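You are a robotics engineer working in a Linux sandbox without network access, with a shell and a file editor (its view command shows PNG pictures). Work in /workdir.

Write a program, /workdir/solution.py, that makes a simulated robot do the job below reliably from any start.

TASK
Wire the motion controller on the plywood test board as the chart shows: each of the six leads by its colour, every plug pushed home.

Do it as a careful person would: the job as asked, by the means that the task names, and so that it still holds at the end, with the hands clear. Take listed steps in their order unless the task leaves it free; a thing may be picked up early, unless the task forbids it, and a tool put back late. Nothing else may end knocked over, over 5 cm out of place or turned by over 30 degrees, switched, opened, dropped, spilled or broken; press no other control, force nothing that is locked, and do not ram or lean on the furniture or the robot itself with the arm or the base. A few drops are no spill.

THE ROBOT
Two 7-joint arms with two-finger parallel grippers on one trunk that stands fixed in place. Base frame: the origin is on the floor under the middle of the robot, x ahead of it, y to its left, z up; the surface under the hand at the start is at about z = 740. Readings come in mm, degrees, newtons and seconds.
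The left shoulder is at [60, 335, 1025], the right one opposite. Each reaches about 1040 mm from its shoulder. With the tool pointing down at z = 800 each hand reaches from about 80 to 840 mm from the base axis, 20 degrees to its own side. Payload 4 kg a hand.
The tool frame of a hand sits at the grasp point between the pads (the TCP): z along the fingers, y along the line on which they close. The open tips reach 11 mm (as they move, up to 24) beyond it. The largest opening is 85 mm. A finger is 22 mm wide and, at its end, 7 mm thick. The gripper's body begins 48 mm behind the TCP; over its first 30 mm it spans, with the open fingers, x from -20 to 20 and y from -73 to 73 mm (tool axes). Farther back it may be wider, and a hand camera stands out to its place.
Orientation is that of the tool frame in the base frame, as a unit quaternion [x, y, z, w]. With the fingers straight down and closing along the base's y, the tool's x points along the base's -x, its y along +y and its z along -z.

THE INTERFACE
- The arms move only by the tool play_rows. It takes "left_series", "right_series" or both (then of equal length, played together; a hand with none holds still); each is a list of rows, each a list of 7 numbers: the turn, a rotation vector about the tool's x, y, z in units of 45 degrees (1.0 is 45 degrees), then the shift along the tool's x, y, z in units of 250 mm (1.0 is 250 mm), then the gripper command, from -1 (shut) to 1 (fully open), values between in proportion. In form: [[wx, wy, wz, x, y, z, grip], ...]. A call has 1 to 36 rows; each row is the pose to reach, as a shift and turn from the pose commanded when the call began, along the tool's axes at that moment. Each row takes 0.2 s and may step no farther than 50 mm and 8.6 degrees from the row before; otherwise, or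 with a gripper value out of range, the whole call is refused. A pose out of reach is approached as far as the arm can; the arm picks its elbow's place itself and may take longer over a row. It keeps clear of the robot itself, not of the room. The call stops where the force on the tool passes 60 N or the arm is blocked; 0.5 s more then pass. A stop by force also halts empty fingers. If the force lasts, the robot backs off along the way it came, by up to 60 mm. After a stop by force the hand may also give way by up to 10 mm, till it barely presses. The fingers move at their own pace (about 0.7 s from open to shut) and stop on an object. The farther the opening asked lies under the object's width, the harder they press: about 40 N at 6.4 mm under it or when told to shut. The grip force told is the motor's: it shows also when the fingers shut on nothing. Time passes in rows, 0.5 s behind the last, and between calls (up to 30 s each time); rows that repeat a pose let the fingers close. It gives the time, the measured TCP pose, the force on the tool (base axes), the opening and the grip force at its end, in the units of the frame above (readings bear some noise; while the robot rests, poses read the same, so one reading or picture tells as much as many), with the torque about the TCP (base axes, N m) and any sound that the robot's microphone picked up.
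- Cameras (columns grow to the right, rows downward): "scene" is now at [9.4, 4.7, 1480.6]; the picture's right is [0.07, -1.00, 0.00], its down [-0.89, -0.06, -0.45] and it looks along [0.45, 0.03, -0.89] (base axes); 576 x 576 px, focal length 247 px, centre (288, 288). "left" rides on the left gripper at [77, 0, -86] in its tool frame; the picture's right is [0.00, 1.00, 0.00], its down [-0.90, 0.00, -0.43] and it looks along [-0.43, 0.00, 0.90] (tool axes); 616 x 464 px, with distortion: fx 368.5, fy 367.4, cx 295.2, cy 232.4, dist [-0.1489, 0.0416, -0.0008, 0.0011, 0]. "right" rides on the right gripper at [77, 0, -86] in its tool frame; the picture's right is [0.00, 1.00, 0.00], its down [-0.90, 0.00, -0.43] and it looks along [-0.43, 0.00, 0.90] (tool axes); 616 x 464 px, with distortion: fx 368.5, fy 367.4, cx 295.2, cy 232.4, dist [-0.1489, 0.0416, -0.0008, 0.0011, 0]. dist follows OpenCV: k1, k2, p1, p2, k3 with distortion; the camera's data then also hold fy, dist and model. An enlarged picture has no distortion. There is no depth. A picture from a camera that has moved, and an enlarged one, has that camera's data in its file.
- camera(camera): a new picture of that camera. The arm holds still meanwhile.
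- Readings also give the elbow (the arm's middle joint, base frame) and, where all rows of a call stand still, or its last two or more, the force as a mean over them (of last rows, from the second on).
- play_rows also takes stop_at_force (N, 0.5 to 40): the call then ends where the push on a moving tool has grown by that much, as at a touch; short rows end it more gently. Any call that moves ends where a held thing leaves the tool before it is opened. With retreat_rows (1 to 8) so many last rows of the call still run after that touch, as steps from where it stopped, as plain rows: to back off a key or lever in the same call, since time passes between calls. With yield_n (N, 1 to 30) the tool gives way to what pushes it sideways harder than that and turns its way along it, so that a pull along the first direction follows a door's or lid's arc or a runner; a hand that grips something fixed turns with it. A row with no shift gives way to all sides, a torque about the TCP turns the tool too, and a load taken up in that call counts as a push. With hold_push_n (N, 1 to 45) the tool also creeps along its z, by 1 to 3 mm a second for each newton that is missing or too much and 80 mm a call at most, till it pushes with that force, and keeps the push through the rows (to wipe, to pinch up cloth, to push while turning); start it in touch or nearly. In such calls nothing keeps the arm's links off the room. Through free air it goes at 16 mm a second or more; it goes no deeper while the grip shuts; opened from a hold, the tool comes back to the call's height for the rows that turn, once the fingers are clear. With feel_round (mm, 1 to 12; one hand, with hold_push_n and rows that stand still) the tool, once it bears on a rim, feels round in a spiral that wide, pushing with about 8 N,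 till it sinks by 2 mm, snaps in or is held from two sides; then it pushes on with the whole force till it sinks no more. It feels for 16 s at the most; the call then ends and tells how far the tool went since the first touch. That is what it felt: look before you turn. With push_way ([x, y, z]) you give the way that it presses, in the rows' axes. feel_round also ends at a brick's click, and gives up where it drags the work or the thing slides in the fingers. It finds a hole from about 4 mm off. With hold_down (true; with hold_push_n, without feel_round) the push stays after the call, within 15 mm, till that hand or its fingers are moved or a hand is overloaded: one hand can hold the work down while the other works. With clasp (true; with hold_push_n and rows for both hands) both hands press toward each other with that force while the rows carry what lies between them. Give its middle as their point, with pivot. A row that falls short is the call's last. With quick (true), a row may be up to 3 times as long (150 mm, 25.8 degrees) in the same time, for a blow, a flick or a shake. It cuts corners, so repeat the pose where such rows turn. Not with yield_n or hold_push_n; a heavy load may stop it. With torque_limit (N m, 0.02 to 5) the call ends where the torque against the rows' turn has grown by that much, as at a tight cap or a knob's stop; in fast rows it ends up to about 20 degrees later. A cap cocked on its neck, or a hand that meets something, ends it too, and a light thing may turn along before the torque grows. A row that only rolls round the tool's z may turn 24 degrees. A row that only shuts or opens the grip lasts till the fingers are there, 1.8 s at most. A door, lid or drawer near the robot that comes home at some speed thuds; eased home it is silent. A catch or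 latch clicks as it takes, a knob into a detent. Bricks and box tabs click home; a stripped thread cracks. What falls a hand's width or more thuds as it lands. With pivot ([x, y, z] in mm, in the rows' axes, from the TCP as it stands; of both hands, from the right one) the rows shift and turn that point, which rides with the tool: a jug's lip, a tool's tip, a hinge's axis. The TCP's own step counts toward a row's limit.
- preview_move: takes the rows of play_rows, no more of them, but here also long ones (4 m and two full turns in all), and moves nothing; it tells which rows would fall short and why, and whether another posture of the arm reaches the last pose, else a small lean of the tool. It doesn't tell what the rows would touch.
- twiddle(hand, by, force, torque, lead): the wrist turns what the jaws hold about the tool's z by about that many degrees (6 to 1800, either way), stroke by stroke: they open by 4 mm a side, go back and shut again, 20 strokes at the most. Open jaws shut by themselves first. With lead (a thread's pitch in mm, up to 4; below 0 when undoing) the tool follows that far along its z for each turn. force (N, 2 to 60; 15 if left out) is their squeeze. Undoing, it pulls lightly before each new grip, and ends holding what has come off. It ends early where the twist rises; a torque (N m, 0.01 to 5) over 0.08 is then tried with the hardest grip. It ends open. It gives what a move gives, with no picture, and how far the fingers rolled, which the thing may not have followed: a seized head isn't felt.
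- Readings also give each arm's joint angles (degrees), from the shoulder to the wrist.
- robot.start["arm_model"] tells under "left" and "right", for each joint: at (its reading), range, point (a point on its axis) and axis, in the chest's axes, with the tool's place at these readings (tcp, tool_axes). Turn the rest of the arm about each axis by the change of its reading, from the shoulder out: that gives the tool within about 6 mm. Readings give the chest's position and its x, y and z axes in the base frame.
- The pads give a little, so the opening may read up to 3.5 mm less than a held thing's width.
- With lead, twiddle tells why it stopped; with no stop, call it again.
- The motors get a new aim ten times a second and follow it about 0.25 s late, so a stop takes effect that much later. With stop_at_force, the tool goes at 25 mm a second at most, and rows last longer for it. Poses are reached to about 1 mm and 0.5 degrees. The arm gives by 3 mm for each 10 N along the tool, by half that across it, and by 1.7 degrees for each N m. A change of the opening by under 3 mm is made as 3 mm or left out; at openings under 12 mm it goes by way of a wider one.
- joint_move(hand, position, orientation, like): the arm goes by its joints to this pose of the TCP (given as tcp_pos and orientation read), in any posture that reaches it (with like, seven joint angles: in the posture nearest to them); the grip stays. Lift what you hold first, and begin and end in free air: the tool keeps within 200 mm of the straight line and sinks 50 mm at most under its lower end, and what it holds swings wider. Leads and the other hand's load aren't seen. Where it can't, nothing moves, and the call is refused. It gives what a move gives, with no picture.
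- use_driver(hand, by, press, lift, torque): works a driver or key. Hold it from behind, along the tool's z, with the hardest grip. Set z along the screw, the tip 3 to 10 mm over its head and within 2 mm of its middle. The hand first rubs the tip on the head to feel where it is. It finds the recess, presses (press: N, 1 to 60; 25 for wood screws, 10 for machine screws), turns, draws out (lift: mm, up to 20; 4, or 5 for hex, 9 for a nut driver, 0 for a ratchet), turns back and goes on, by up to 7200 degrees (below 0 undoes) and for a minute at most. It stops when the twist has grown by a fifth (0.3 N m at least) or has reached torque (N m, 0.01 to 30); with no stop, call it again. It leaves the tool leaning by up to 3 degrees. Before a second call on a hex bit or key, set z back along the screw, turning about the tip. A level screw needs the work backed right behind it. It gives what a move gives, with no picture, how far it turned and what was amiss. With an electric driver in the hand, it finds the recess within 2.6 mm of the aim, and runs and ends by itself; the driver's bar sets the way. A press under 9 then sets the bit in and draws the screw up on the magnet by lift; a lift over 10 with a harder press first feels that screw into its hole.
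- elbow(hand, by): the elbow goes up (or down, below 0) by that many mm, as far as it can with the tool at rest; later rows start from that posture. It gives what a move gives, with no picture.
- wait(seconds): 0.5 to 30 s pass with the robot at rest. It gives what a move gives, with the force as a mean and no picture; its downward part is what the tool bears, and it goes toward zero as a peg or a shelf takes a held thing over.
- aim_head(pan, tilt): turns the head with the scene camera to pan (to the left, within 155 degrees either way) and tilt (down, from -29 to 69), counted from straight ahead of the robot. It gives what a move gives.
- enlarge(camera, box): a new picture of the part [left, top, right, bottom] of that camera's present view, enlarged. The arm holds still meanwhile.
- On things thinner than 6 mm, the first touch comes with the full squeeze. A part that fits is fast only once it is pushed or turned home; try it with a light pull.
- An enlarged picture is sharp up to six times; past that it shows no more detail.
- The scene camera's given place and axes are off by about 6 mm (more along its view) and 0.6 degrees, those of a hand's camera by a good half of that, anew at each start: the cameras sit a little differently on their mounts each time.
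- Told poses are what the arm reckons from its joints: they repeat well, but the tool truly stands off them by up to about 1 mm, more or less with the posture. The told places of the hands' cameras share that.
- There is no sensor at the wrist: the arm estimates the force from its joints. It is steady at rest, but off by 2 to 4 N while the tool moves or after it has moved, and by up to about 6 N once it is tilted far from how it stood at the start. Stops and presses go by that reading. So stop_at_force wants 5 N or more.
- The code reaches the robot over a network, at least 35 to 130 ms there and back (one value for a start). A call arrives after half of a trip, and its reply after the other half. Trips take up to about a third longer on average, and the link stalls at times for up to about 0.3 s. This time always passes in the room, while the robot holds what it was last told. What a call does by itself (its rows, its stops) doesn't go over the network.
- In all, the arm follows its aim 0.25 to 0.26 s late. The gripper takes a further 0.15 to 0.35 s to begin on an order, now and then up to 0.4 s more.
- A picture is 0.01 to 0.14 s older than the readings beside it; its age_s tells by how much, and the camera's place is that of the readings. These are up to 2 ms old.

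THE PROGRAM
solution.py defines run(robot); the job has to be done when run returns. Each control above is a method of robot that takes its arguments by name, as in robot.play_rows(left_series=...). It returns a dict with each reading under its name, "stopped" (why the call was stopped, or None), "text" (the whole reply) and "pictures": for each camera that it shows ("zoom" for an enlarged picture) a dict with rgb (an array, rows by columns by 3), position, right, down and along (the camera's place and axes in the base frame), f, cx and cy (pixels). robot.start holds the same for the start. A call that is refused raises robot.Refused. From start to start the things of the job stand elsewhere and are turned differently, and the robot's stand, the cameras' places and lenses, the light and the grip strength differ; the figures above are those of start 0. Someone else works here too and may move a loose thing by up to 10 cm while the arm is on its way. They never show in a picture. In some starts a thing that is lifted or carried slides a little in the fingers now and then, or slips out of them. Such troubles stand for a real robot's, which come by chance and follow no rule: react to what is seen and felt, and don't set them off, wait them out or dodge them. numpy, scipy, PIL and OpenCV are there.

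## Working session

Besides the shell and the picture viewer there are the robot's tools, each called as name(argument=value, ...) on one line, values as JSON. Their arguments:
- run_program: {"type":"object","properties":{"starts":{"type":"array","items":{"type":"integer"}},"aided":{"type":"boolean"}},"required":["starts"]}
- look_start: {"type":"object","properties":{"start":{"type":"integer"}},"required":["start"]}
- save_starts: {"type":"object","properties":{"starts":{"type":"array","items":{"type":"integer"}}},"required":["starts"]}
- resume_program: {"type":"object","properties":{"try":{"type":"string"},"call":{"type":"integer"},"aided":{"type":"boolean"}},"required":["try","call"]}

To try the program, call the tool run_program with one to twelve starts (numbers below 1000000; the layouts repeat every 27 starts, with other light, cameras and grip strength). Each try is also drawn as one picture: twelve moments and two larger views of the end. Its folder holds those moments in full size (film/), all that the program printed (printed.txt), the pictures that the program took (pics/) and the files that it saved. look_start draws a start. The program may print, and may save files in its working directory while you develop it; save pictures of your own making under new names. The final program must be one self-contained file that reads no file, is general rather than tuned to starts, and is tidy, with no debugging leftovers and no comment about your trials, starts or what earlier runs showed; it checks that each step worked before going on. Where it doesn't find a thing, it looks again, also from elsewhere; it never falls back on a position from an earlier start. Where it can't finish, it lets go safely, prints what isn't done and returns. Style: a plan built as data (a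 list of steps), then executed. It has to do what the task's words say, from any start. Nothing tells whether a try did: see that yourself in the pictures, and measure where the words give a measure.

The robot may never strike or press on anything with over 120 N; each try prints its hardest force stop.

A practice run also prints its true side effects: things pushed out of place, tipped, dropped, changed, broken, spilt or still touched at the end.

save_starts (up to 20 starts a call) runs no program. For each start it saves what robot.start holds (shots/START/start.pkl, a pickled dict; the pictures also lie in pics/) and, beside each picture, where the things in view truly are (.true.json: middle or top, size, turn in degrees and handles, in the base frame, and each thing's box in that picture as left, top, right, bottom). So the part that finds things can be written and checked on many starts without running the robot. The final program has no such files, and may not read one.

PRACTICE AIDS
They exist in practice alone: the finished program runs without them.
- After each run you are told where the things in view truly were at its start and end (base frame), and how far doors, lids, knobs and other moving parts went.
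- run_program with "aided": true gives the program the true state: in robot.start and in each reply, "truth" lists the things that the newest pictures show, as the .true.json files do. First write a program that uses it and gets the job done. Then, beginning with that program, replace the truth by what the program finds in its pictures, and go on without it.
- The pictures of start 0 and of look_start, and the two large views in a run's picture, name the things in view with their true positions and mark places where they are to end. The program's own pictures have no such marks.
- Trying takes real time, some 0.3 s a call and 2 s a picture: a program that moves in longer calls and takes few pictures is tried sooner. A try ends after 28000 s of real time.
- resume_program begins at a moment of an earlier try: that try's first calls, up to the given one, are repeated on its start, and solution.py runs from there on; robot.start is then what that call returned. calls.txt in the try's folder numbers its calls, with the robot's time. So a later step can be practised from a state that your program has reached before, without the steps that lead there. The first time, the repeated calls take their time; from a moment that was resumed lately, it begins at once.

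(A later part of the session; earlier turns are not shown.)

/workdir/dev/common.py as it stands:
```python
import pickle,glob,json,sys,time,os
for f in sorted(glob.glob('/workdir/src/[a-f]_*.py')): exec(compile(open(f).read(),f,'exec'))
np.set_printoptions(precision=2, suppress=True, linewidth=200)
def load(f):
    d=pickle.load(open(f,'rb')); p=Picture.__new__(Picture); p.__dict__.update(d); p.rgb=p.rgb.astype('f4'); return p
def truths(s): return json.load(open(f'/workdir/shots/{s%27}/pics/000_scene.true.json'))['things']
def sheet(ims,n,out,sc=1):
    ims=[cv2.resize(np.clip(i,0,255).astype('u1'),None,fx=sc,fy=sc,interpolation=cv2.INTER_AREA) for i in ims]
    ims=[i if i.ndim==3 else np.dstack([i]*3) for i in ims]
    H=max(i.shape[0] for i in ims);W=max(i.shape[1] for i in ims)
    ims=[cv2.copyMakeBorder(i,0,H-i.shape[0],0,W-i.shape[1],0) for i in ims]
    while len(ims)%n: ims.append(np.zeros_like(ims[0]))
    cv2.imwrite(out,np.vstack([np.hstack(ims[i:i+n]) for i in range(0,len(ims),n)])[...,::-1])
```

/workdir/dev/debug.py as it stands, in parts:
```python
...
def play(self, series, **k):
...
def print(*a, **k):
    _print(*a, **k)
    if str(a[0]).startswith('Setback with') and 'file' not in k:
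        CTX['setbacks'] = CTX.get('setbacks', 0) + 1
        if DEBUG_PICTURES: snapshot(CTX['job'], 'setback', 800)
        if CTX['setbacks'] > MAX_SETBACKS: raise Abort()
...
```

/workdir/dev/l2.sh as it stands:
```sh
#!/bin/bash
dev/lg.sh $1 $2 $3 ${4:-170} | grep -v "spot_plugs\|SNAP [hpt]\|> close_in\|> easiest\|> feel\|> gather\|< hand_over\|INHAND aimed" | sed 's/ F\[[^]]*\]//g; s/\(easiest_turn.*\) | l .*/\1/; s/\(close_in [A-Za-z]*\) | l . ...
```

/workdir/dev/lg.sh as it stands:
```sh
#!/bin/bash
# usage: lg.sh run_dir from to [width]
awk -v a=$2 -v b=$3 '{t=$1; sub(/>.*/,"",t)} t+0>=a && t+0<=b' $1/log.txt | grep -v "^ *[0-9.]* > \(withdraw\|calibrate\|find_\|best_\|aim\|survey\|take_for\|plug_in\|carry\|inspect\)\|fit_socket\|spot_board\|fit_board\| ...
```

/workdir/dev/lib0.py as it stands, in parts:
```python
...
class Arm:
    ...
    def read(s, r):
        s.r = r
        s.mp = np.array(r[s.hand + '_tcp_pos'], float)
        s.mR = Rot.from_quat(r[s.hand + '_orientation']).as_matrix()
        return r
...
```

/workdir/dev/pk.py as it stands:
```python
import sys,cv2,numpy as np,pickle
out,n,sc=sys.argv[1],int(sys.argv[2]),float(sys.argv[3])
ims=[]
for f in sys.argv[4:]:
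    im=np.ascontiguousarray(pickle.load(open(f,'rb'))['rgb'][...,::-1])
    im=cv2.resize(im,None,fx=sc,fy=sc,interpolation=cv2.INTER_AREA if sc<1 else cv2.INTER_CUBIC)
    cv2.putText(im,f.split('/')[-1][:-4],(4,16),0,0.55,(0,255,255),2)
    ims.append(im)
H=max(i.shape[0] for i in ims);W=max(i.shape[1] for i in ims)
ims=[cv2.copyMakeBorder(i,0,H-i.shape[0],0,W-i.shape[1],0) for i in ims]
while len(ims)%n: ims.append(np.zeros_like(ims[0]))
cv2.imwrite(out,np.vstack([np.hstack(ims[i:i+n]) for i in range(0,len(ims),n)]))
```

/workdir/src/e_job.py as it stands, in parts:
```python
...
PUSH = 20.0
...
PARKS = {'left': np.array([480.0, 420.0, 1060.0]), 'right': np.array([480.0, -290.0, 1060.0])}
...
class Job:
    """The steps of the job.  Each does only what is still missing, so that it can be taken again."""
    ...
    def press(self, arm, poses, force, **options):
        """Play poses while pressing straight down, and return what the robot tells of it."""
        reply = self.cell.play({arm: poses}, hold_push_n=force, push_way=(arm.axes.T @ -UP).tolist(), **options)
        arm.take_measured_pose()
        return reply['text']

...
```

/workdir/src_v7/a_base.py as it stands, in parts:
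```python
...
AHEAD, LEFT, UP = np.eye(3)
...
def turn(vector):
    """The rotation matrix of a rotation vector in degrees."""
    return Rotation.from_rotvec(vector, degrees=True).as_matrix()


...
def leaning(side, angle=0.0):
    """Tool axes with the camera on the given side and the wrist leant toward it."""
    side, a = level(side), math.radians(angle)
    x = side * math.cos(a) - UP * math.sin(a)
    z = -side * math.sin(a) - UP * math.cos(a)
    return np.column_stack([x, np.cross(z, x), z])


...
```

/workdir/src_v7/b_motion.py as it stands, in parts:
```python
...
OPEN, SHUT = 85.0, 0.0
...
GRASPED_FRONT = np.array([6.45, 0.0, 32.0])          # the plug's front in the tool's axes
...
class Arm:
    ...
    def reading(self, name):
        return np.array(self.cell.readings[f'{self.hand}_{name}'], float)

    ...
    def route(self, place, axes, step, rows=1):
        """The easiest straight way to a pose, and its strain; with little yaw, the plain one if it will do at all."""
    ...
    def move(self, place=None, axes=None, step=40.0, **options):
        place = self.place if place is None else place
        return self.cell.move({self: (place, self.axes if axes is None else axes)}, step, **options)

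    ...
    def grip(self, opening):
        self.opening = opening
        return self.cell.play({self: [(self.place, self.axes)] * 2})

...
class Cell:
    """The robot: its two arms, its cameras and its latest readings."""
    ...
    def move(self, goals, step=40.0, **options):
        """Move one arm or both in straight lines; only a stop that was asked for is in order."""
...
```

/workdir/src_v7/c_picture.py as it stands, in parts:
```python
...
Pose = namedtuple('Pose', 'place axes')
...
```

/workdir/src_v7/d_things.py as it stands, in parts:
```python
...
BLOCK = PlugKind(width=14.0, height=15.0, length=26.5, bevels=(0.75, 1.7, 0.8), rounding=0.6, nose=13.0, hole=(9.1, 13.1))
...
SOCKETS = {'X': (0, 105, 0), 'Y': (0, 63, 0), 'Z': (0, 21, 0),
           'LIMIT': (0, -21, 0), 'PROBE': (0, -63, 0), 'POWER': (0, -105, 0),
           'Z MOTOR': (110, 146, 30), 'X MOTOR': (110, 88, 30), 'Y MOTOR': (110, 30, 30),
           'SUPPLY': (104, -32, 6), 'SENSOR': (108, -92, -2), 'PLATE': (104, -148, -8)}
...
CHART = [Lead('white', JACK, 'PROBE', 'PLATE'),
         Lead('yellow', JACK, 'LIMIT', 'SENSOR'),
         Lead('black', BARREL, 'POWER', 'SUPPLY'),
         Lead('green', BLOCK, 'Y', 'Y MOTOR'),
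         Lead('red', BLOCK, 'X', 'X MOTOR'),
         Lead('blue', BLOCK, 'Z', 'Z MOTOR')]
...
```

```bash
cd /workdir && cat > dev/q4.py <<'E'
exec(open('/workdir/dev/common.py').read())
import re,collections
R=collections.defaultdict(list)
for d in sorted(sum((glob.glob(f'runs/{a}_*') for a in sys.argv[1:]),[])):
    log=open(d+'/log.txt').read(); m=re.search(r'fit_board.*?<\[(.*?)\]',log)
    if not m: continue
    B=np.array(m[1].split(),float)
    T={int(os.path.basename(f)[1:4]):pickle.load(open(f,'rb'))['truth'] for f in glob.glob(d+'/p[0-9]*.pkl')}
    for m in re.finditer(r'> plug_in (\w+) (\w+)\n(.*?)(< plug_in None|SETBACK)',log,re.S):
        if m[4]=='SETBACK' or m[1]=='black': continue
        lead=[l for l in CHART if l.colour==m[1]][0]; name=lead.device if m[2]=='left' else lead.controller
        n=int(re.findall(r'pic(\d+)',m[3])[-1]); S=B+SOCKETS[name]
        snapline=[l for l in m[3].split('\n') if 'snap' in l][-1]; rock='pivot' in snapline
        for k in range(n+1,n+12):
            c=[t for t in T.get(k,[]) if t['name']==m[1]+' plug' and np.linalg.norm(np.array(t['centre'])[:2]-S[:2])<8]
            if c and c[0]['centre'][2]-SOCKETS[name][2]<800 and (k>n+1 or True):
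                if c[0]['centre'][2]-SOCKETS[name][2]>799: continue
                R[(lead.kind is BLOCK,m[2],rock)].append((int(c[0]['centre'][2]-SOCKETS[name][2]),c[0].get('tilt'))); break
for k in sorted(R): print('BLOCK' if k[0] else 'round',k[1],'rock' if k[2] else 'feel',sorted(collections.Counter(R[k]).items()))
E
python3 dev/q4.py 017 018 020 021 022 023
```

```text
round left feel [((793, 0), 31), ((793, 1), 36)]
round left rock [((793, 0), 12), ((793, 1), 18)]
round right feel [((792, 0), 1), ((793, 0), 17), ((793, 1), 47), ((793, 2), 1), ((794, 0), 1), ((794, 1), 1)]
round right rock [((793, 0), 1), ((793, 1), 16)]
BLOCK left feel [((793, 0), 37), ((793, 1), 46), ((793, 2), 4), ((794, 2), 1)]
BLOCK left rock [((793, 0), 6), ((793, 1), 5), ((793, 2), 5), ((793, 3), 1), ((795, 3), 1)]
BLOCK right feel [((793, 0), 21), ((793, 1), 52), ((793, 2), 10), ((794, 1), 1), ((794, 2), 1)]
BLOCK right rock [((793, 0), 1), ((793, 1), 4), ((793, 2), 8), ((794, 1), 1), ((794, 2), 2)]
```

```bash
cd /workdir && dev/l2.sh runs/023_start40 215 1500 135 | grep -v "SNAP handed\|close_in True\|> take_low\|> pick_up\|feel_down" | cut -c1-150 | head -90
```

```text
 229.2 push 20.0, 'feel_round': 5} ['the right : [-0.6, -0.5, -4.7]', 
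 236.8 push 20.0, 'pivot': [6.45, 0.0, 32.0]} ['heard: snap']
 238.9 push 2} []
 289.2 spot_hanging [39, 40] q 0.93 d [-4.2 2. -2.3] tilt [2.9 1.1] 3 yaw 178 ERR [ 0.5 -1.1 -2. ] yaw -101.0 tilt 3
 292.8 fit_plug [41, 42] q 0.88 d [-0.8 0.2 0.7] tilt [2.7 2.4] 4 yaw 172 ERR [-0. -0.8 -1.3] yaw -101.0 tilt 3
 297.7 INHAND taken right yellow pic44 w 12.9 [ 0.6 -0.3 -1.4] lean 36 yaw -99.0 tilt 3
 297.7 > hand_over left right
 329.7 spot_hanging [49, 50] q 0.86 d [-5.7 -3. -7. ] tilt [-4. 1.7] 4 yaw 90 ERR [0.1 0.2 1.3] yaw 90.0 tilt 2
 333.3 fit_plug [51, 52] q 0.95 d [ 0.4 -0.2 -0.3] tilt [-1.9 1.6] 2 yaw 92 ERR [ 0.5 -0.3 1. ] yaw 90.0 tilt 2
 338.1 INHAND taken left yellow pic54 w 12.1 [0.1 0.1 1.5] lean 35 yaw 92.0 tilt 2
 361.9 push 20.0, 'feel_round': 5} ['the left : [-1.6, 1.5, -13.9]', 'heard: snap', 
 376.8 TEST DROP right [596. 102. 868.]
 380.1 SETBACK in aim test drop | l [480 420 1060] w29.6 q[-19 17 -10 84 3 80 -81] | r [597 103 869] w0.0 q[42 49 
 380.1 SNAP setback pic58
 389.6 > take_out left yellow
 400.6 INHAND taken left yellow pic59 w 12.1 [ 2.2 -0.2 -1.2] lean 35 yaw 120.0 tilt 0
 400.6 > unplug left
 403.9 ! play_rows {} ['heard: pop']
 428.9 spot_hanging [61, 62] q 0.44 d [ 88.9 -82.1 44.4] tilt [ 1.2 -73.3] 73 yaw 92
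 428.9 > take_high left right yellow
 460.6 spot_hanging [64, 65, 66] q 0.04 d [-82.4 -35.5 103.6] tilt [58.1 50.4] 77 yaw -42
 460.6 > put_down left
 490.9 SNAP setback pic67
 547.0 spot_hanging [77, 78] q 0.95 d [-27.9 17.8 27.4] tilt [ -4.4 -10.4] 11 yaw -137 ERR [-0.3 -0.9 -1.5] yaw -43.0 tilt 10
 551.8 fit_plug [79, 80] q 0.83 d [0.3 0.4 0.1] tilt [-5.4 -8.6] 10 yaw -131 ERR [ 0.3 -0.3 -1.4] yaw -43.0 tilt 10
 558.3 INHAND taken right yellow pic82 w 12.1 [-2.8 -0.1 -0.7] lean 35 yaw -25.0 tilt 14
 558.3 > hand_over left right
 582.9 spot_hanging [85, 86] q 0.94 d [ 0.5 -13.2 11.9] tilt [-3.3 21.8] 22 yaw 110 ERR [ 1. -1.1 1.4] yaw -73.0 tilt 23
 586.9 fit_plug [87, 88] q 0.93 d [0.3 0.4 0.2] tilt [-0. 23.3] 23 yaw 112 ERR [ 1.5 -1.3 1.5] yaw -73.0 tilt 23
 592.2 INHAND taken left yellow pic90 w 12.1 [ 0.4 -0.6 2.2] lean 42 yaw -71.0 tilt 24
 599.7 TEST DROP right [363. 73. 998.]
 603.0 SETBACK in carry_to_station test drop | l [540 188 997] w12.1 q[-30 22 -32 109 -42 38 -88] | r [364 74 998] w12.1 F[-1 
 603.0 SNAP setback pic91
 635.9 push 20.0, 'feel_round': 5} ['the left : [-1.6, 8.0, -9.9]', 
 643.4 push 20.0, 'pivot': [6.45, 0.0, 32.0]} ['heard: snap']
 645.6 push 2} []
 674.4 push 20.0, 'feel_round': 5} ['the right : [4.5, -3.1, -13.1]', 
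 682.0 push 20.0, 'pivot': [6.45, 0.0, 32.0]} []
 684.1 push 2} []
 691.6 push 20.0, 'pivot': [6.45, 0.0, 32.0]} []
 693.8 push 2} []
 693.8 > unplug right
 711.4 push 20.0, 'feel_round': 5} ['the right : [-4.4, -1.4, -19.1]', 
 719.0 push 20.0, 'pivot': [6.45, 0.0, 32.0]} []
 721.1 push 2} []
 728.6 push 20.0, 'pivot': [6.45, 0.0, 32.0]} []
 730.8 push 2} []
 730.8 > unplug right
 751.3 push 20.0, 'feel_round': 5} ['the right : [-4.4, 9.7, 0.0]']
 758.9 push 20.0, 'pivot': [6.45, 0.0, 32.0]} []
 761.0 push 2} []
 768.6 push 20.0, 'pivot': [6.45, 0.0, 32.0]} []
 770.7 push 2} []
 770.7 > unplug right
 773.9 SETBACK in plug_in the yellow plug does not go into LIMIT | l [480 420 1060] w29.6 q[-20 17 -10 84 3 80 -80] | r [598 
 773.9 SNAP setback pic104
 773.9 > give_up yellow
 773.9 > take_out left yellow
 790.5 INHAND taken left yellow pic105 w 12.1 [-0.2 -0.7 -2.5] lean 35 yaw -60.0 tilt 2
 790.5 > unplug left
 793.7 ! play_rows {} ['heard: pop']
 799.6 > put_down right
 818.6 SETBACK in put_down the right hand fell short of [430. 313. 783.] | l [480 420 1061] w30.0 q[-20 17 -10 84 3 80 -81] | 
 818.6 SNAP setback pic106
 818.6 > give_up yellow
 821.8 TEST DROP right [ 432. 317. 1090.]
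 823.5 ! play_rows {} ['heard: thud']
 824.9 SETBACK in gather test drop | l [480 420 1060] w30.0 q[-20 17 -10 84 3 80 -81] | r [431 317 1090] w0.0 q[47 4
 824.9 > put_down right
 884.0 spot_hanging [111, 112] q 0.52 d [27.3 78.9 85.1] tilt [ 37.3 -61.1] 72 yaw 109 ERR [-4.8 -0.9 1.1] yaw 107.0 tilt 68
 884.0 > take_high left right yellow
 917.5 spot_hanging [114, 115, 116] q 0.74 d [ 4.7 -2.3 -3. ] tilt [ 25.3 -62.7] 68 yaw -5 ERR [-0.4 -1. -0.3] yaw 108.0 tilt 68
 930.3 fit_plug [117, 118, 119] q 0.67 d [-0. -0. 0.3] tilt [ 23.7 -64.8] 69 yaw 21 ERR [-0.7 -0.8 -0.3] yaw 108.0 tilt 68
 930.3 < easiest_turn [<[434.7 117.7 864.9] z[ 50. 18. -21.]> 30.93]
 946.8 spot_hanging [121, 122, 123] q 0.71 d [ 4.4 -2.8 -3.3] tilt [ 24.8 -62.7] 67 yaw -122 ERR [-0.8 -1.5 -0.6] yaw 108.0 tilt 68
 957.8 fit_plug [124, 125, 126] q 0.63 d [0.3 0.7 0.5] tilt [ 25.3 -63.4] 68 yaw -176 ERR [-0.5 -0.8 -0.2] yaw 108.0 tilt 68
 957.8 < easiest_turn [<[434.7 117.9 864.8] z[ 49. 20. -21.]> 33.37]
 982.5 spot_hanging [128, 129, 130] q 0.59 d [-6.2 -7.3 4.9] tilt [59.7 12.3] 61 yaw -47 ERR [ 1.7 -7.4 2.7] yaw 172.0 tilt 68
 993.8 fit_plug [131, 132, 133] q 0.39 d [ 1.3 6.4 -1.3] tilt [68.5 -8.1] 69 yaw -92 ERR [-0.1 -1.8 0. ] yaw 172.0 tilt 68
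1010.1 spot_hanging [135, 136, 137] q 0.60 d [-8.4 -9. 4.6] tilt [56. 15.5] 58 yaw -125 ERR [ 0.1 -8.8 2.8] yaw 172.0 tilt 68
1021.4 fit_plug [138, 139, 140] q 0.44 d [-2.4 -1. 0.1] tilt [52.2 24.3] 58 yaw -92 ERR [-1. -9.2 3. ] yaw 172.0 tilt 68
1021.4 < easiest_turn [<[419.2 110. 872.2] z[-20. 44. -31.]> -56.61]
1045.5 spot_hanging [142, 143, 144] q 0.80 d [18.6 1. -6.6] tilt [ 34.5 -57.2] 67 yaw 4 ERR [-0.8 -1.1 -0.8] yaw 115.0 tilt 68
1052.8 fit_plug [145, 146, 147] q 0.63 d [0.2 0.5 0.4] tilt [ 32. -61.9] 70 yaw 25 ERR [-1.1 -0.1 -0.9] yaw 115.0 tilt 68
1052.8 < easiest_turn [<[448.8 121.5 861.4] z[ 48. 25. -20.]> 23.93]
1055.3 > put_down left
1080.6 SNAP setback pic148
1093.7 push 6} []
1102.8 push 6} []
1111.9 ! play_rows {} ['stopped in row 2 (right hand): the held thing left the tool; the commanded pose is now the measured one']
```

```bash
cd /workdir && R=runs/023_start40; grep "fell short" $R/log.txt runs/023_start34/log.txt runs/023_start21/log.txt | cut -c1-330; grep -B3 -A1 "blocked" runs/023_start34/log.txt | cut -c1-300; grep -i "force" $R/log.txt | grep -v "push grew" | cut -c1-250 | head -5;  python3 dev/pk.py /tmp/a.png 3 0.8 $R/p058* $R/p061* $R/p064* $R/p067* $R/p106* $R/p148*
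```

```text
runs/023_start40/log.txt: 818.6   SETBACK in put_down the right hand fell short of [430. 313. 783.] | l [480 420 1061] w30.0 F[0 0 1] q[-20 17 -10 84 3 80 -81] | r [430 319 792] w12.1 F[-1 0 23] q[44 61 -20 66 -4 30 43]
runs/023_start34/log.txt: 497.2   SETBACK in hand_over the left hand fell short of [411. 136. 868.] | l [412 131 873] w12.0 F[3 -19 21] q[26 23 8 116 -25 39 -89] | r [409 -79 1086] w2.0 F[-1 20 -21] q[23 19 -54 98 55 86 99]
runs/023_start21/log.txt:1785.8   SETBACK in take_low the right hand fell short of [333.  73. 909.] | l [410 133 1105] w14.1 F[0 0 3] q[23 8 4 88 -13 80 -107] | r [333 -96 1004] w85.2 F[2 -1 0] q[134 51 121 128 -45 51 -175]
 497.2 > pick_up yellow
 497.2   < pick_up None | l [412 131 873] w12.0 F[3 -19 21] q[26 23 8 116 -25 39 -89] | r [409 -79 1086] w2.0 F[-1 20 -21] q[23 19 -54 98 55 86 99]
 497.2 > hand_over right left
 499.6       ! play_rows {} ['stopped in row 6 (right hand): the arm was blocked; the commanded pose is now the measured one']
 499.6   SETBACK in hand_over stopped in row 6 (right hand): the arm was blocked; the commanded pose is now the measured one | l [411 134 871] w12.0 F[1 -6 6] q[25 23 8 116 -26 39 -88] | r [412 -67 1082] w1.6 F[-2 6 -8] q[22 20 -54 98 55 84 100]
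 499.6     SNAP setback pic84
1091.2       ! play_rows {'stop_at_force': 7} ["stopped in row 6 (right hand): the force on the tool changed by as much as was asked; the commanded pose now lies on the row's line, as far along as t"]
1100.3       ! play_rows {'stop_at_force': 7} ["stopped in row 6 (right hand): the force on the tool changed by as much as was asked; the commanded pose now lies on the row's line, as far along as t"]
1109.8       ! play_rows {'stop_at_force': 7} ["stopped in row 7 (right hand): the force on the tool changed by as much as was asked; the commanded pose now lies on the row's line, as far along as t"]
1198.1       ! play_rows {} ['stopped in row 4 (right hand): the force on the tool passed its limit at 60 N (the readings are from after the stop); the commanded pose is now the me']
```

View /tmp/a.png

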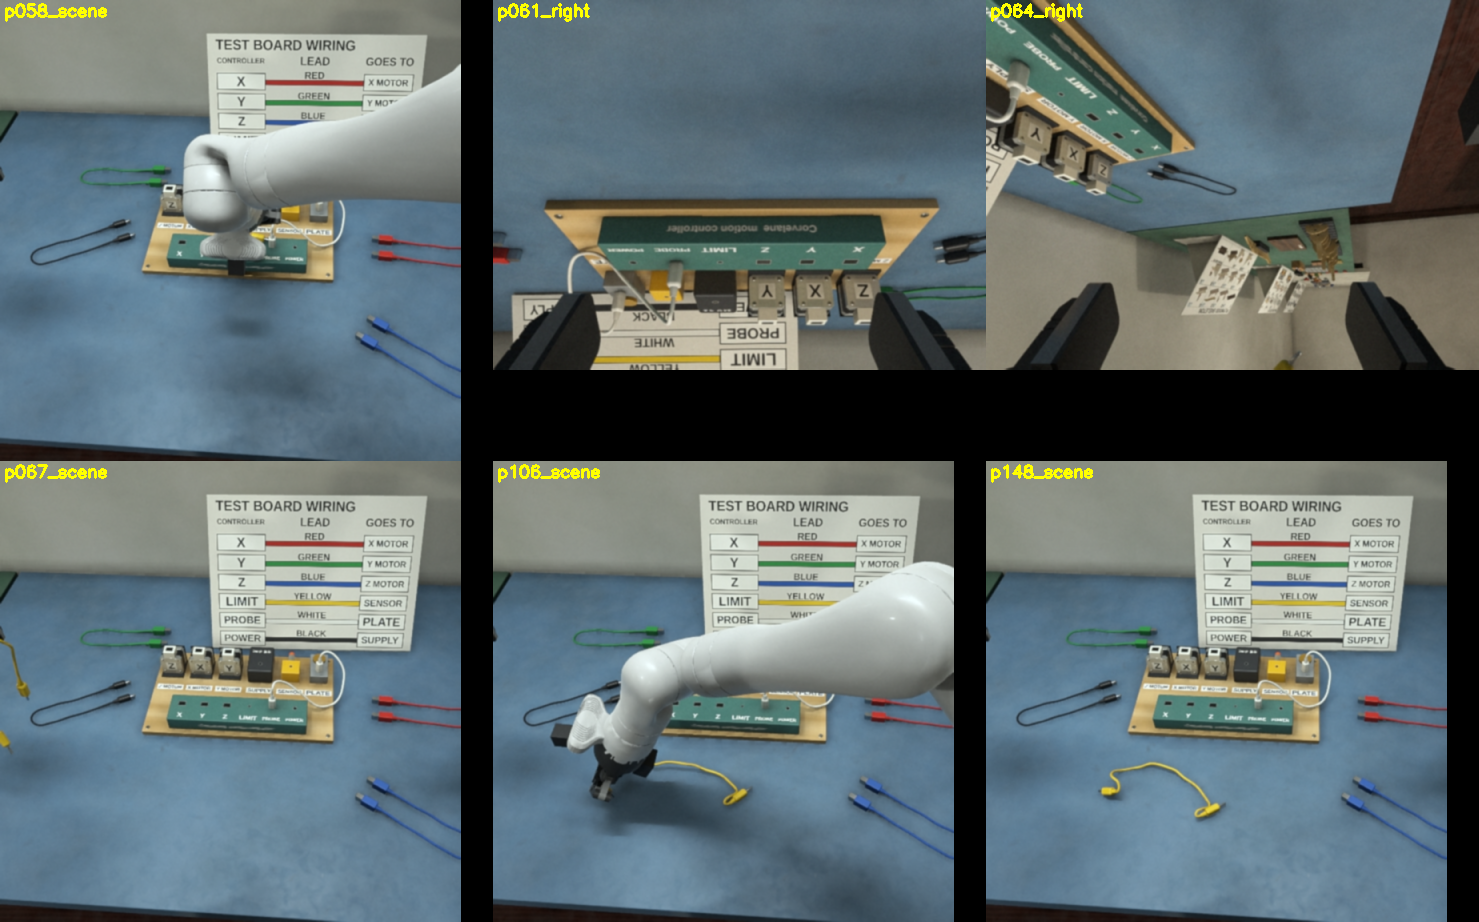

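```bash
cd /workdir && awk '$1>=400 && $1<=520' runs/023_start34/log.txt | grep -v "moved px\|spot_plugs\|withdraw" | cut -c1-215 | sed 's/ q\[[^]]*\]//g' | head -40; echo; awk '$1>=1080 && $1<=1215' runs/023_start40/log.txt | grep -v "moved px\|spot_plugs\|withdraw\|best_grasp" | cut -c1-250 | sed 's/ q\[[^]]*\]//g' | cut -c1-175| head -40
```

```text
 422.6     spot_hanging [65, 66] q 0.97 d [ 31.8 -15.5  28.8] tilt [  0.1 -25.3] 25 yaw 56 ERR [0.2 0.1 1.6] yaw 145.0 tilt 25
 422.6 > take_high right left yellow
 447.8     spot_hanging [68, 69, 70] q 0.95 d [ -4.5  -7.4 -14.9] tilt [-16.8 -18.8] 25 yaw -171 ERR [0.2 0.6 1.9] yaw 105.0 tilt 26
 455.1     fit_plug [71, 72, 73] q 0.71 d [0.5 0.4 0.6] tilt [-16.4 -19.4] 25 yaw -79 ERR [0.5 1.  2.4] yaw 105.0 tilt 25
 455.1 > easiest_turn right left
 455.1   < easiest_turn [<[ 407.  -127.   854.8] z[ 19. -16. -52.] x[ -7.  54. -19.]> -24.14] | l [371 -9 1002] w84.8 F[0 -2 0] | r [373 -149 1161] w2.4 F[-1 0 -2] q[-19 15 -65 77 13 96 1
 472.0     spot_hanging [75, 76, 77] q 0.88 d [-0.5 -0.3 -0.4] tilt [-23.6 -10.1] 26 yaw 79 ERR [-0.3  1.   2.4] yaw 81.0 tilt 26
 479.6     fit_plug [78, 79, 80] q 0.73 d [ 0.4 -0.3 -0.2] tilt [-23.6 -10.6] 26 yaw 82 ERR [-0.1  0.7  2.1] yaw 81.0 tilt 25
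 479.6 > easiest_turn right left
 479.6   < easiest_turn [<[ 410.8 -120.5  868.5] z[ 10. -23. -52.] x[ 10.  52. -21.]> 0] | l [372 -9 1002] w84.8 F[0 -4 0] | r [372 -126 1175] w2.4 F[-2 2 -1]
 479.6 > close_in left yellow
 484.0 > take_for_pushing left yellow
 486.9     INHAND taken left yellow pic82 w 12.0 true centre off (plug axes) [0.8 0.2 2.9] lean 35 yaw 79.0 tilt 26
 486.9   < take_for_pushing True | l [408 -97 891] w12.0 F[0 -2 -2] | r [372 -126 1175] w2.4 F[-1 0 -2]
 486.9   < close_in True | l [408 -97 891] w12.0 F[0 -2 -2] | r [372 -126 1175] w2.4 F[-1 0 -2]
 492.5 > hand_over right left
 497.2   SETBACK in hand_over the left hand fell short of [411. 136. 868.] | l [412 131 873] w12.0 F[3 -19 21] | r [409 -79 1086] w2.0 F[-1 20 -21]
 497.2     SNAP setback pic83
 497.2 > gather yellow
 497.2 > pick_up yellow
 497.2   < pick_up None | l [412 131 873] w12.0 F[3 -19 21] | r [409 -79 1086] w2.0 F[-1 20 -21]
 497.2 > hand_over right left
 499.6       ! play_rows {} ['stopped in row 6 (right hand): the arm was blocked; the commanded pose is now the measured one']
 499.6   SETBACK in hand_over stopped in row 6 (right hand): the arm was blocked; the commanded pose is now the measured one | l [411 134 871] w12.0 F[1 -6 6] | r [412 -67 1082] w1.6 F[-2 6
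 499.6     SNAP setback pic84
 499.6 > give_up yellow
 499.6 > gather yellow
 499.6 > put_down right

1080.6     SNAP setback pic148
1080.6 > gather yellow
1080.6 > pick_up yellow
1080.6 > find_lead yellow
1080.6     SNAP parked pic149
1087.2 > feel_down right Grasp(0.80 [410.9 122.7 743.6] 0.0 0.0 -22)
1091.2       ! play_rows {'stop_at_force': 7} ["stopped in row 6 (right hand): the force on the tool changed by as much as was asked; the commanded pose now lies on the row's 
1091.2   < feel_down 15.59 | l [480 420 1060] w29.6 F[1 0 0] | r [413 122 777] w0.0 F[-1 0 3]
1093.7       ! play_rows {'hold_push_n': 6} []
1096.5 > feel_down right Grasp(0.80 [405.8 121.7 743.6] 0.0 0.0 -22)
1100.3       ! play_rows {'stop_at_force': 7} ["stopped in row 6 (right hand): the force on the tool changed by as much as was asked; the commanded pose now lies on the row's 
1100.3   < feel_down 16.19 | l [480 420 1060] w29.6 F[1 0 0] | r [407 122 777] w0.0 F[0 3 5]
1102.8       ! play_rows {'hold_push_n': 6} []
1105.3 > feel_down right Grasp(-0.29 [406.9 124.6 743.6] 26.0 0 0.0)
1109.8       ! play_rows {'stop_at_force': 7} ["stopped in row 7 (right hand): the force on the tool changed by as much as was asked; the commanded pose now lies on the row's 
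1109.8   < feel_down 6.09 | l [480 420 1060] w29.6 F[0 0 0] | r [408 125 767] w26.1 F[-1 -1 2]
1111.9       ! play_rows {} ['stopped in row 2 (right hand): the held thing left the tool; the commanded pose is now the measured one']
1115.5   < pick_up None | l [480 420 1060] w29.6 F[0 1 0] | r [409 124 1168] w12.1 F[-2 3 1]
1115.5 > take_low right left yellow
1190.8     spot_hanging [173, 174] q 0.61 d [ 41.3 -55.2  76.5] tilt [-71.7 -33.9] 79 yaw -154 ERR [11.3 -3.2  2.1] yaw -92.0 tilt 81
1190.8 > take_high right left yellow
1198.1       ! play_rows {} ['stopped in row 4 (right hand): the force on the tool passed its limit at 60 N (the readings are from after the stop); the commanded pose is now t
```

```bash
cd /workdir && awk '$1>=1190 && $1<=1260' runs/023_start40/log.txt | grep -v "moved px\|spot_plugs\|best_grasp" | cut -c1-330 | head -12;  grep -n "" runs/023_start40/calls.txt | awk -F'[ ,]+' '{print}' | grep " 119[0-9]\.\| 118[5-9]\." | cut -c1-200 | head; R=runs/023_start40; python3 dev/pk.py /tmp/a.png 3 0.8 $R/p149* $R/p173* $R/p175*
```

```text
1190.8     spot_hanging [173, 174] q 0.61 d [ 41.3 -55.2  76.5] tilt [-71.7 -33.9] 79 yaw -154 ERR [11.3 -3.2  2.1] yaw -92.0 tilt 81
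1190.8 > take_high right left yellow
1190.8 > withdraw left
1198.1       ! play_rows {} ['stopped in row 4 (right hand): the force on the tool passed its limit at 60 N (the readings are from after the stop); the commanded pose is now the me']
1234.6     spot_hanging [180, 181, 182] q 0.80 d [-37.9  25.1  -7.8] tilt [32.  75.5] 82 yaw 72 ERR [ 0.9 -0.   1.3] yaw -124.0 tilt 81
1246.5     fit_plug [183, 184, 185] q 0.60 d [-0.2 -0.5  0.5] tilt [27.9 76.1] 81 yaw 16 ERR [ 0.9 -0.1  1.9] yaw -123.0 tilt 81
1246.5 > easiest_turn right left
1246.5   < easiest_turn [<[391.9 -95.4 860.2] z[-53.  20.  -9.] x[-11. -45. -33.]> 139.81] | l [391 -8 1000] w85.0 F[1 1 -2] q[-6 13 -35 129 -89 25 -56] | r [388 -130 1146] w12.1 F[0 3 1] q[56 10 31 78 -5 93 -115]
584:584 1188.5 s wait
585:585 1188.5 s enlarge
586:586 1189.6 s wait
587:587 1189.7 s enlarge
588:588 1190.8 s play_rows
589:589 1190.9 s enlarge
590:590 1196.7 s play_rows
591:591 1198.1 s play_rows
592:592 1199.9 s joint_move
```

View /tmp/a.png

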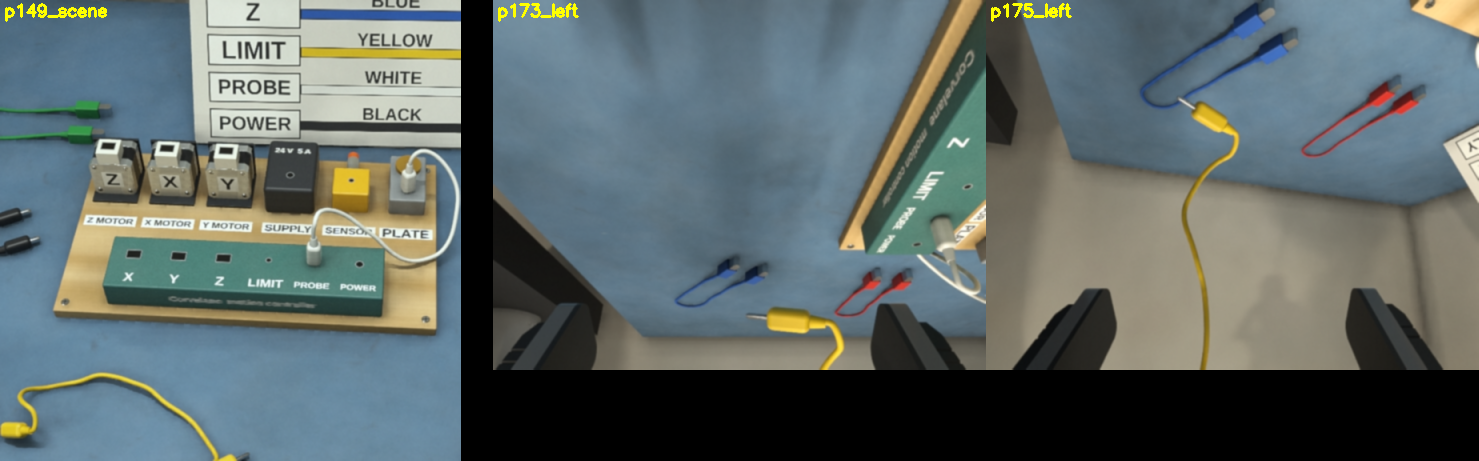

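```bash
cd /workdir && cat dev/build.sh; ls dev/exp1.py && cat dev/exp1.py | head -30; cat > dev/exp2.py <<'E'


def run(robot):
    cell = Cell(robot); job = Job(robot); job.cell = cell; job.arms = cell.arms
    job.board = Pose(np.array([611., 123., 782.]), np.eye(3))
    def st(r):
        print(*[f'{h} {r[h+"_tcp_pos"]} q{r[h+"_joint angles"]} e{r[h+"_elbow"]} F{r[h+"_ft_force"]} o{r[h+"_orientation"]}\n' for h in ('left', 'right')], r['stopped'])
    st(robot.start)
    cell.right.opening = SHUT; cell.left.opening = OPEN
    robot.camera(camera='scene')
    arm = cell.left; park = PARKS['left']
    poses, cost = arm.route(park, leaning(LEFT), 45)
    print(len(poses), cost)
    for p in poses[:5]:
        r = cell.play({arm: [p]}); st(r); robot.camera(camera='scene')
        if r['stopped']: break
E
grep fit_board runs/023_start40/log.txt | cut -c1-120; dev/build.sh dev/exp2.py
```

```text
#!/bin/bash
cd /workdir; cat src/[a-f]_*.py "$@" > solution.py; python3 -c "import ast;ast.parse(open('solution.py').read())" && wc -l solution.py
dev/exp1.py
def experiment(robot):
    global PLAN, RELEASE_LEAN
    h = int(abs(robot.start['left_tcp_pos'][0] * 10 + robot.start['right_tcp_pos'][1] * 70))
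    keep = [('white', 'black', 'red'), ('yellow', 'green', 'blue')][h % 2]
    RELEASE_LEAN = (35, 48, 62)[h // 2 % 3]
    PLAN = [s for s in PLAN if s.lead is None or s.lead.colour in keep]
    log('EXPERIMENT', keep, RELEASE_LEAN)
  46.4     fit_board [pic4] -> [<[609.5 123.5 779.6] z[ 0.  0. 57.] x[57.  0. -0.]> 0.95]
1546 solution.py
```

resume_program(try="023_start40", call=590, aided=true)

```text
start 40: the program ran to its end; ended at 1201 s after 11 calls; force stops 0; side effects: cw limit plug out is still touched; cw limit lead is still touched; cw limit plug in does not stay where it was left; picture: runs/029_start40/film.png
truly, at the start (base frame, mm): red lead middle [640.0, -254.0, 743.0]; red plug middle [627.0, -150.0, 747.0], turned -90.0 degrees; red plug middle [667.0, -152.0, 747.0], turned -84.0 degrees; green lead middle [819.0, 429.0, 743.0]; green plug middle [801.0, 326.0, 747.0], turned -83.0 degrees; green plug middle [841.0, 327.0, 747.0], turned -81.0 degrees; blue lead middle [405.0, -210.0, 743.0]; blue plug middle [442.0, -111.0, 747.0], turned -118.0 degrees; blue plug middle [476.0, -132.0, 747.0], turned -111.0 degrees; yellow lead middle [602.0, 500.0, 745.0]; yellow plug middle [540.0, 414.0, 747.0], turned -114.0 degrees; yellow plug middle [580.0, 396.0, 747.0], turned -114.0 degrees; white lead middle [775.0, -243.0, 743.0]; white plug middle [731.0, -148.0, 746.0], turned -75.0 degrees; white plug middle [770.0, -138.0, 746.0], turned -59.0 degrees; black lead middle [615.0, 456.0, 743.0]
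truly, at the end (base frame, mm): red lead middle [640.0, -254.0, 743.0]; red plug middle [627.0, -150.0, 747.0], turned -90.0 degrees; red plug middle [667.0, -152.0, 747.0], turned -84.0 degrees; green lead middle [819.0, 429.0, 743.0]; green plug middle [801.0, 326.0, 747.0], turned -83.0 degrees; green plug middle [841.0, 327.0, 747.0], turned -81.0 degrees; blue lead middle [405.0, -210.0, 743.0]; blue plug middle [442.0, -111.0, 747.0], turned -118.0 degrees; blue plug middle [476.0, -132.0, 747.0], turned -111.0 degrees; yellow lead middle [497.0, 66.0, 1007.0]; yellow plug middle [489.0, 82.0, 865.0], turned -89.0 degrees; yellow plug middle [461.0, 57.0, 1120.0], turned -7.0 degrees; white lead middle [659.0, -16.0, 796.0]; white plug middle [610.0, 62.0, 793.0], turned 90.0 degrees; white plug middle [714.0, -23.0, 785.0], turned -62.0 degrees; black lead middle [617.0, 457.0, 743.0]
left [379.2, 199.3, 998.2] q[-23.6, 10.3, -17.6, 116.7, -35.9, 62.6, -64.4] e[125.2, 365.0, 1438.8] F[0.1, -0.1, -0.3] o[0.674, 0.676, -0.21, 0.212]
 right [461.1, 58.1, 1141.2] q[54.1, 36.3, 28.8, 39.7, -17.8, 104.9, -125.6] e[212.2, -130.1, 1361.9] F[-0.9, -0.7, 0.4] o[-0.707, 0.707, 0.002, 0.016]
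 None
6 8.518337282948803
left [396.2, 236.0, 1007.7] q[-23.1, 10.6, -15.6, 110.7, -28.6, 66.3, -69.1] e[128.2, 365.1, 1439.1] F[0.1, -2.2, -1.2] o[0.683, 0.685, -0.18, 0.177]
 right [460.8, 58.9, 1142.3] q[54.4, 36.1, 28.8, 40.0, -17.6, 104.5, -125.3] e[211.1, -129.9, 1362.9] F[-0.1, 1.6, 1.0] o[0.709, -0.705, -0.001, -0.019]
 None
left [413.0, 273.2, 1017.9] q[-22.4, 11.2, -13.8, 104.9, -21.9, 69.6, -72.8] e[132.1, 366.0, 1438.0] F[-0.4, -1.5, 0.2] o[0.691, 0.693, -0.145, 0.142]
 right [460.7, 59.1, 1142.4] q[54.4, 36.1, 28.8, 40.0, -17.6, 104.5, -125.3] e[211.1, -129.9, 1362.9] F[-0.4, 1.3, 0.8] o[0.709, -0.705, -0.001, -0.019]
 None
left [429.7, 310.1, 1027.5] q[-21.5, 12.3, -12.2, 99.3, -15.7, 72.5, -75.4] e[140.1, 367.9, 1436.0] F[-0.1, -0.2, -0.1] o[0.698, 0.7, -0.111, 0.108]
 right [460.7, 59.0, 1142.4] q[54.4, 36.1, 28.8, 40.0, -17.6, 104.5, -125.3] e[211.1, -129.9, 1362.9] F[0.2, 1.5, 2.4] o[0.709, -0.705, -0.001, -0.019]
 None
left [446.8, 346.9, 1038.5] q[-20.5, 13.5, -10.7, 94.0, -9.6, 75.0, -77.4] e[149.0, 369.0, 1433.9] F[-0.4, 0.4, -0.3] o[0.703, 0.704, -0.074, 0.074]
 right [460.6, 59.0, 1142.3] q[54.4, 36.1, 28.8, 40.0, -17.6, 104.5, -125.3] e[211.1, -129.9, 1362.9] F[-0.6, 0.4, -0.2] o[0.709, -0.705, -0.001, -0.019]
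 None
left [464.2, 383.8, 1047.8] q[-21.1, 15.7, -11.7, 88.4, -3.0, 77.6, -79.2] e[163.0, 376.1, 1430.1] F[0.0, -0.2, 0.2] o[0.708, 0.704, -0.041, 0.037]
 right [460.7, 59.0, 1142.3] q[54.4, 36.1, 28.8, 40.0, -17.6, 104.5, -125.3] e[211.1, -129.9, 1362.9] F[-0.9, 1.2, 0.9] o[0.709, -0.705, -0.001, -0.019]
 None
```

```bash
cd /workdir && python3 - <<'E'
s=open('dev/exp2.py').read()
s=s[:s.index("    robot.camera(camera='scene')")]+"""    arm = cell.left; park = PARKS['left']
    poses, cost = arm.route(park, leaning(LEFT), 45)
    r = cell.play({arm: poses}); st(r); print(r['text'][-300:]); robot.camera(camera='scene')
"""
open('dev/exp2.py','w').write(s)
E
dev/build.sh dev/exp2.py; sed -n 586,592p runs/023_start40/calls.txt; ls runs/023_start40/pics | tail -3; cat runs/023_start40/printed.txt | head -20
```

```text
1542 solution.py
586 1189.6 s wait
587 1189.7 s enlarge
588 1190.8 s play_rows
589 1190.9 s enlarge
590 1196.7 s play_rows
591 1198.1 s play_rows
592 1199.9 s joint_move
994_zoom.png
996_zoom.json
996_zoom.png
Setback with the yellow lead from LIMIT to SENSOR: test drop.
Setback with the yellow lead from LIMIT to SENSOR: the yellow plug does not hang so that it can be taken.
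Setback with the yellow lead from LIMIT to SENSOR: test drop.
Setback with the yellow lead from LIMIT to SENSOR: the yellow plug does not go into LIMIT.
Setback with the yellow lead from LIMIT to SENSOR: the right hand fell short of [430. 313. 783.].
Setback with the yellow lead from LIMIT to SENSOR: the yellow plug does not hang so that it can be taken.
Setback with the yellow lead from LIMIT to SENSOR: stopped in row 8 (left hand): the held thing left the tool; the commanded pose is now the measured one.
Setback with the yellow lead from LIMIT to SENSOR: the yellow plug does not go into LIMIT.
```

resume_program(try="023_start40", call=590)

```text
start 40: the program ran to its end; ended at 1199 s after 2 calls; force stops 0; side effects: cw limit plug out is still touched; cw limit lead is still touched; picture: runs/030_start40/film.png
truly, at the start (base frame, mm): red lead middle [640.0, -254.0, 743.0]; red plug middle [627.0, -150.0, 747.0], turned -90.0 degrees; red plug middle [667.0, -152.0, 747.0], turned -84.0 degrees; green lead middle [819.0, 429.0, 743.0]; green plug middle [801.0, 326.0, 747.0], turned -83.0 degrees; green plug middle [841.0, 327.0, 747.0], turned -81.0 degrees; blue lead middle [405.0, -210.0, 743.0]; blue plug middle [442.0, -111.0, 747.0], turned -118.0 degrees; blue plug middle [476.0, -132.0, 747.0], turned -111.0 degrees; yellow lead middle [602.0, 500.0, 745.0]; yellow plug middle [540.0, 414.0, 747.0], turned -114.0 degrees; yellow plug middle [580.0, 396.0, 747.0], turned -114.0 degrees; white lead middle [775.0, -243.0, 743.0]; white plug middle [731.0, -148.0, 746.0], turned -75.0 degrees; white plug middle [770.0, -138.0, 746.0], turned -59.0 degrees; black lead middle [615.0, 456.0, 743.0]
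truly, at the end (base frame, mm): red lead middle [640.0, -254.0, 743.0]; red plug middle [627.0, -150.0, 747.0], turned -90.0 degrees; red plug middle [667.0, -152.0, 747.0], turned -84.0 degrees; green lead middle [819.0, 429.0, 743.0]; green plug middle [801.0, 326.0, 747.0], turned -83.0 degrees; green plug middle [841.0, 327.0, 747.0], turned -81.0 degrees; blue lead middle [405.0, -210.0, 743.0]; blue plug middle [442.0, -111.0, 747.0], turned -118.0 degrees; blue plug middle [476.0, -132.0, 747.0], turned -111.0 degrees; yellow lead middle [488.0, 64.0, 1004.0]; yellow plug middle [480.0, 79.0, 860.0], turned -97.0 degrees; yellow plug middle [461.0, 57.0, 1119.0], turned 82.0 degrees; white lead middle [659.0, -16.0, 796.0]; white plug middle [610.0, 62.0, 793.0], turned 90.0 degrees; white plug middle [714.0, -23.0, 785.0], turned -62.0 degrees; black lead middle [617.0, 457.0, 743.0]
left [379.2, 199.3, 998.2] q[-23.6, 10.3, -17.6, 116.7, -35.9, 62.6, -64.4] e[125.2, 365.0, 1438.8] F[0.1, -0.1, -0.3] o[0.674, 0.676, -0.21, 0.212]
 right [461.1, 58.1, 1141.2] q[54.1, 36.3, 28.8, 39.7, -17.8, 104.9, -125.6] e[212.2, -130.1, 1361.9] F[-0.9, -0.7, 0.4] o[-0.707, 0.707, 0.002, 0.016]
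 None
left [481.0, 419.9, 1057.9] q[-20.0, 17.6, -10.2, 83.5, 2.5, 79.6, -80.2] e[177.2, 378.1, 1426.1] F[0.3, -1.7, -0.5] o[0.707, 0.707, -0.006, 0.002]
 right [461.0, 58.8, 1142.4] q[54.1, 36.4, 28.7, 39.4, -17.8, 105.1, -125.3] e[213.1, -128.9, 1361.9] F[-1.1, 2.5, 0.7] o[0.709, -0.705, -0.001, -0.017]
 None
40.4
right_joint angles: [54.1, 36.4, 28.7, 39.4, -17.8, 105.1, -125.3]
right_elbow: [213.1, -128.9, 1361.9]
left joints allow a turn about the tool's z of: [310.0, -100.0]
chest position: [0.0, -0.0, 1024.7]
chest axes: [[1.0, 0.0, 0.0], [0.0, 1.0, 0.0], [0.0, 0.0, 1.0]]
head pan, tilt: [4.0, 51.9]
```

```bash
cd /workdir && awk '$2>=927 && $2<=942' runs/023_start17/calls.txt; cat > dev/exp2.py <<'E'


def run(robot):
    job = Job(robot); cell = job.cell; arm = cell.left; arm.opening = SHUT
    def tr(tag):
        r = robot.camera(camera='right'); t = r['truth']; t = t['things'] if isinstance(t, dict) else t
        print(tag, [(x['centre'], x.get('tilt')) for x in t if x['name'] == 'green plug'], arm.front)
    tr('before')
    for rock in (4, 4, 7):
        angles = np.interp(np.arange(24), [3, 7, 8, 15, 16, 20], [0, rock, rock, -rock, -rock, 0])
        rocking = [(arm.place, arm.axes @ turn(LEFT * angle)) for angle in angles]
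        told = job.press(arm, rocking, PUSH, pivot=GRASPED_FRONT.tolist())
        tr('pressed')
        told += job.press(arm, [(arm.place, arm.axes)] * 8, 2)
        print('snap' in told, 'pop' in told); tr(f'after {rock}')
E
dev/build.sh dev/exp2.py
```

```text
524 928.6 s play_rows
525 936.2 s play_rows
526 938.3 s play_rows
527 939.7 s play_rows
528 941.6 s play_rows
1545 solution.py
```

resume_program(try="023_start17", call=526, aided=true)

```text
start 17: the program ran to its end; ended at 962 s after 13 calls; force stops 0; side effects: cw y plug in is still touched; cw y plug out is still touched; cw limit lead is still touched; picture: runs/031_start17/film.png
truly, at the start (base frame, mm): red lead middle [660.0, -300.0, 743.0]; red plug middle [638.0, -197.0, 747.0], turned -85.0 degrees; red plug middle [678.0, -196.0, 747.0], turned -78.0 degrees; green lead middle [805.0, 405.0, 743.0]; green plug middle [727.0, 335.0, 747.0], turned -121.0 degrees; green plug middle [759.0, 311.0, 747.0], turned -119.0 degrees; blue lead middle [538.0, -214.0, 743.0]; blue plug middle [479.0, -128.0, 747.0], turned -63.0 degrees; blue plug middle [515.0, -112.0, 747.0], turned -56.0 degrees; yellow lead middle [491.0, 243.0, 743.0]; yellow plug middle [474.0, 139.0, 746.0], turned -84.0 degrees; yellow plug middle [514.0, 140.0, 746.0], turned -74.0 degrees; white lead middle [756.0, -373.0, 743.0]; white plug middle [711.0, -279.0, 746.0], turned -75.0 degrees; white plug middle [750.0, -269.0, 746.0], turned -59.0 degrees; black lead middle [685.0, 413.0, 743.0]
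truly, at the end (base frame, mm): red lead middle [660.0, -300.0, 743.0]; red plug middle [639.0, -197.0, 747.0], turned -113.0 degrees; red plug middle [678.0, -196.0, 747.0], turned -78.0 degrees; green lead middle [656.0, -5.0, 939.0]; green plug middle [720.0, 53.0, 825.0], turned 90.0 degrees; green plug middle [546.0, -44.0, 922.0], turned -90.0 degrees; blue lead middle [538.0, -214.0, 743.0]; blue plug middle [479.0, -128.0, 747.0], turned -63.0 degrees; blue plug middle [515.0, -112.0, 747.0], turned -56.0 degrees; yellow lead middle [693.0, 10.0, 829.0]; yellow plug middle [718.0, -67.0, 791.0], turned -151.0 degrees; yellow plug middle [610.0, 4.0, 793.0], turned 180.0 degrees; white lead middle [658.0, -116.0, 798.0]; white plug middle [610.0, -38.0, 793.0], turned 89.0 degrees; white plug middle [714.0, -123.0, 785.0], turned -62.0 degrees; black lead middle [618.0, -17.0, 835.0]
before [([720.0, 56.0, 825.0], 2), ([546.0, -44.0, 921.0], 0)] [719.82885892  54.35994835 810.63003874]
pressed [([720.0, 53.0, 825.0], 7), ([546.0, -45.0, 922.0], 0)] [720.0364455   53.41842841 809.6952417 ]
False False
after 4 [([720.0, 53.0, 825.0], 7), ([546.0, -45.0, 922.0], 0)] [719.9652304   53.48139294 809.76851485]
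pressed [([720.0, 53.0, 825.0], 6), ([546.0, -44.0, 922.0], 0)] [720.0638454   53.48752317 809.25980148]
False False
after 4 [([720.0, 53.0, 825.0], 7), ([546.0, -45.0, 922.0], 0)] [719.95098168  53.58916396 809.5123762 ]
pressed [([720.0, 53.0, 825.0], 6), ([546.0, -44.0, 922.0], 0)] [720.07893361  53.65800869 809.07603151]
False False
after 7 [([720.0, 53.0, 825.0], 7), ([546.0, -44.0, 922.0], 0)] [720.16257228  53.77327035 809.32400182]
```

```bash
cd /workdir && cat > dev/exp2.py <<'E'


def run(robot):
    job = Job(robot); cell = job.cell; arm = cell.left; arm.opening = SHUT
    def tr(tag):
        r = robot.camera(camera='right'); t = r['truth']; t = t['things'] if isinstance(t, dict) else t
        print(tag, [(x['centre'], x.get('tilt')) for x in t if x['name'] == 'green plug' and x['centre'][0] > 650], np.round(arm.front, 1), arm.reading('ft_force'), 'snap' in r['text'])
    tr('before')
    for force in (20, 30, 42):
        told = job.press(arm, [(arm.place, arm.axes)] * 12, force)
        tr(f'pressed {force}')
        told += job.press(arm, [(arm.place, arm.axes)] * 8, 2)
        print('snap' in told, 'pop' in told); tr(f'after {force}')
    arm.grip(30); tr('open'); arm.grip(SHUT); tr('shut')
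    for force in (30,):
        told = job.press(arm, [(arm.place, arm.axes)] * 12, force)
        tr(f'pressed {force}')
        told += job.press(arm, [(arm.place, arm.axes)] * 8, 2)
    for k in range(6):
        r = arm.move(arm.place + 1.2 * UP, step=1); tr(f'up {"pop" in r["text"]}')
    told = job.press(arm, [(arm.place, arm.axes)] * 12, 20); print('snap' in told); tr('again')
E
dev/build.sh dev/exp2.py
```

```text
1551 solution.py
```

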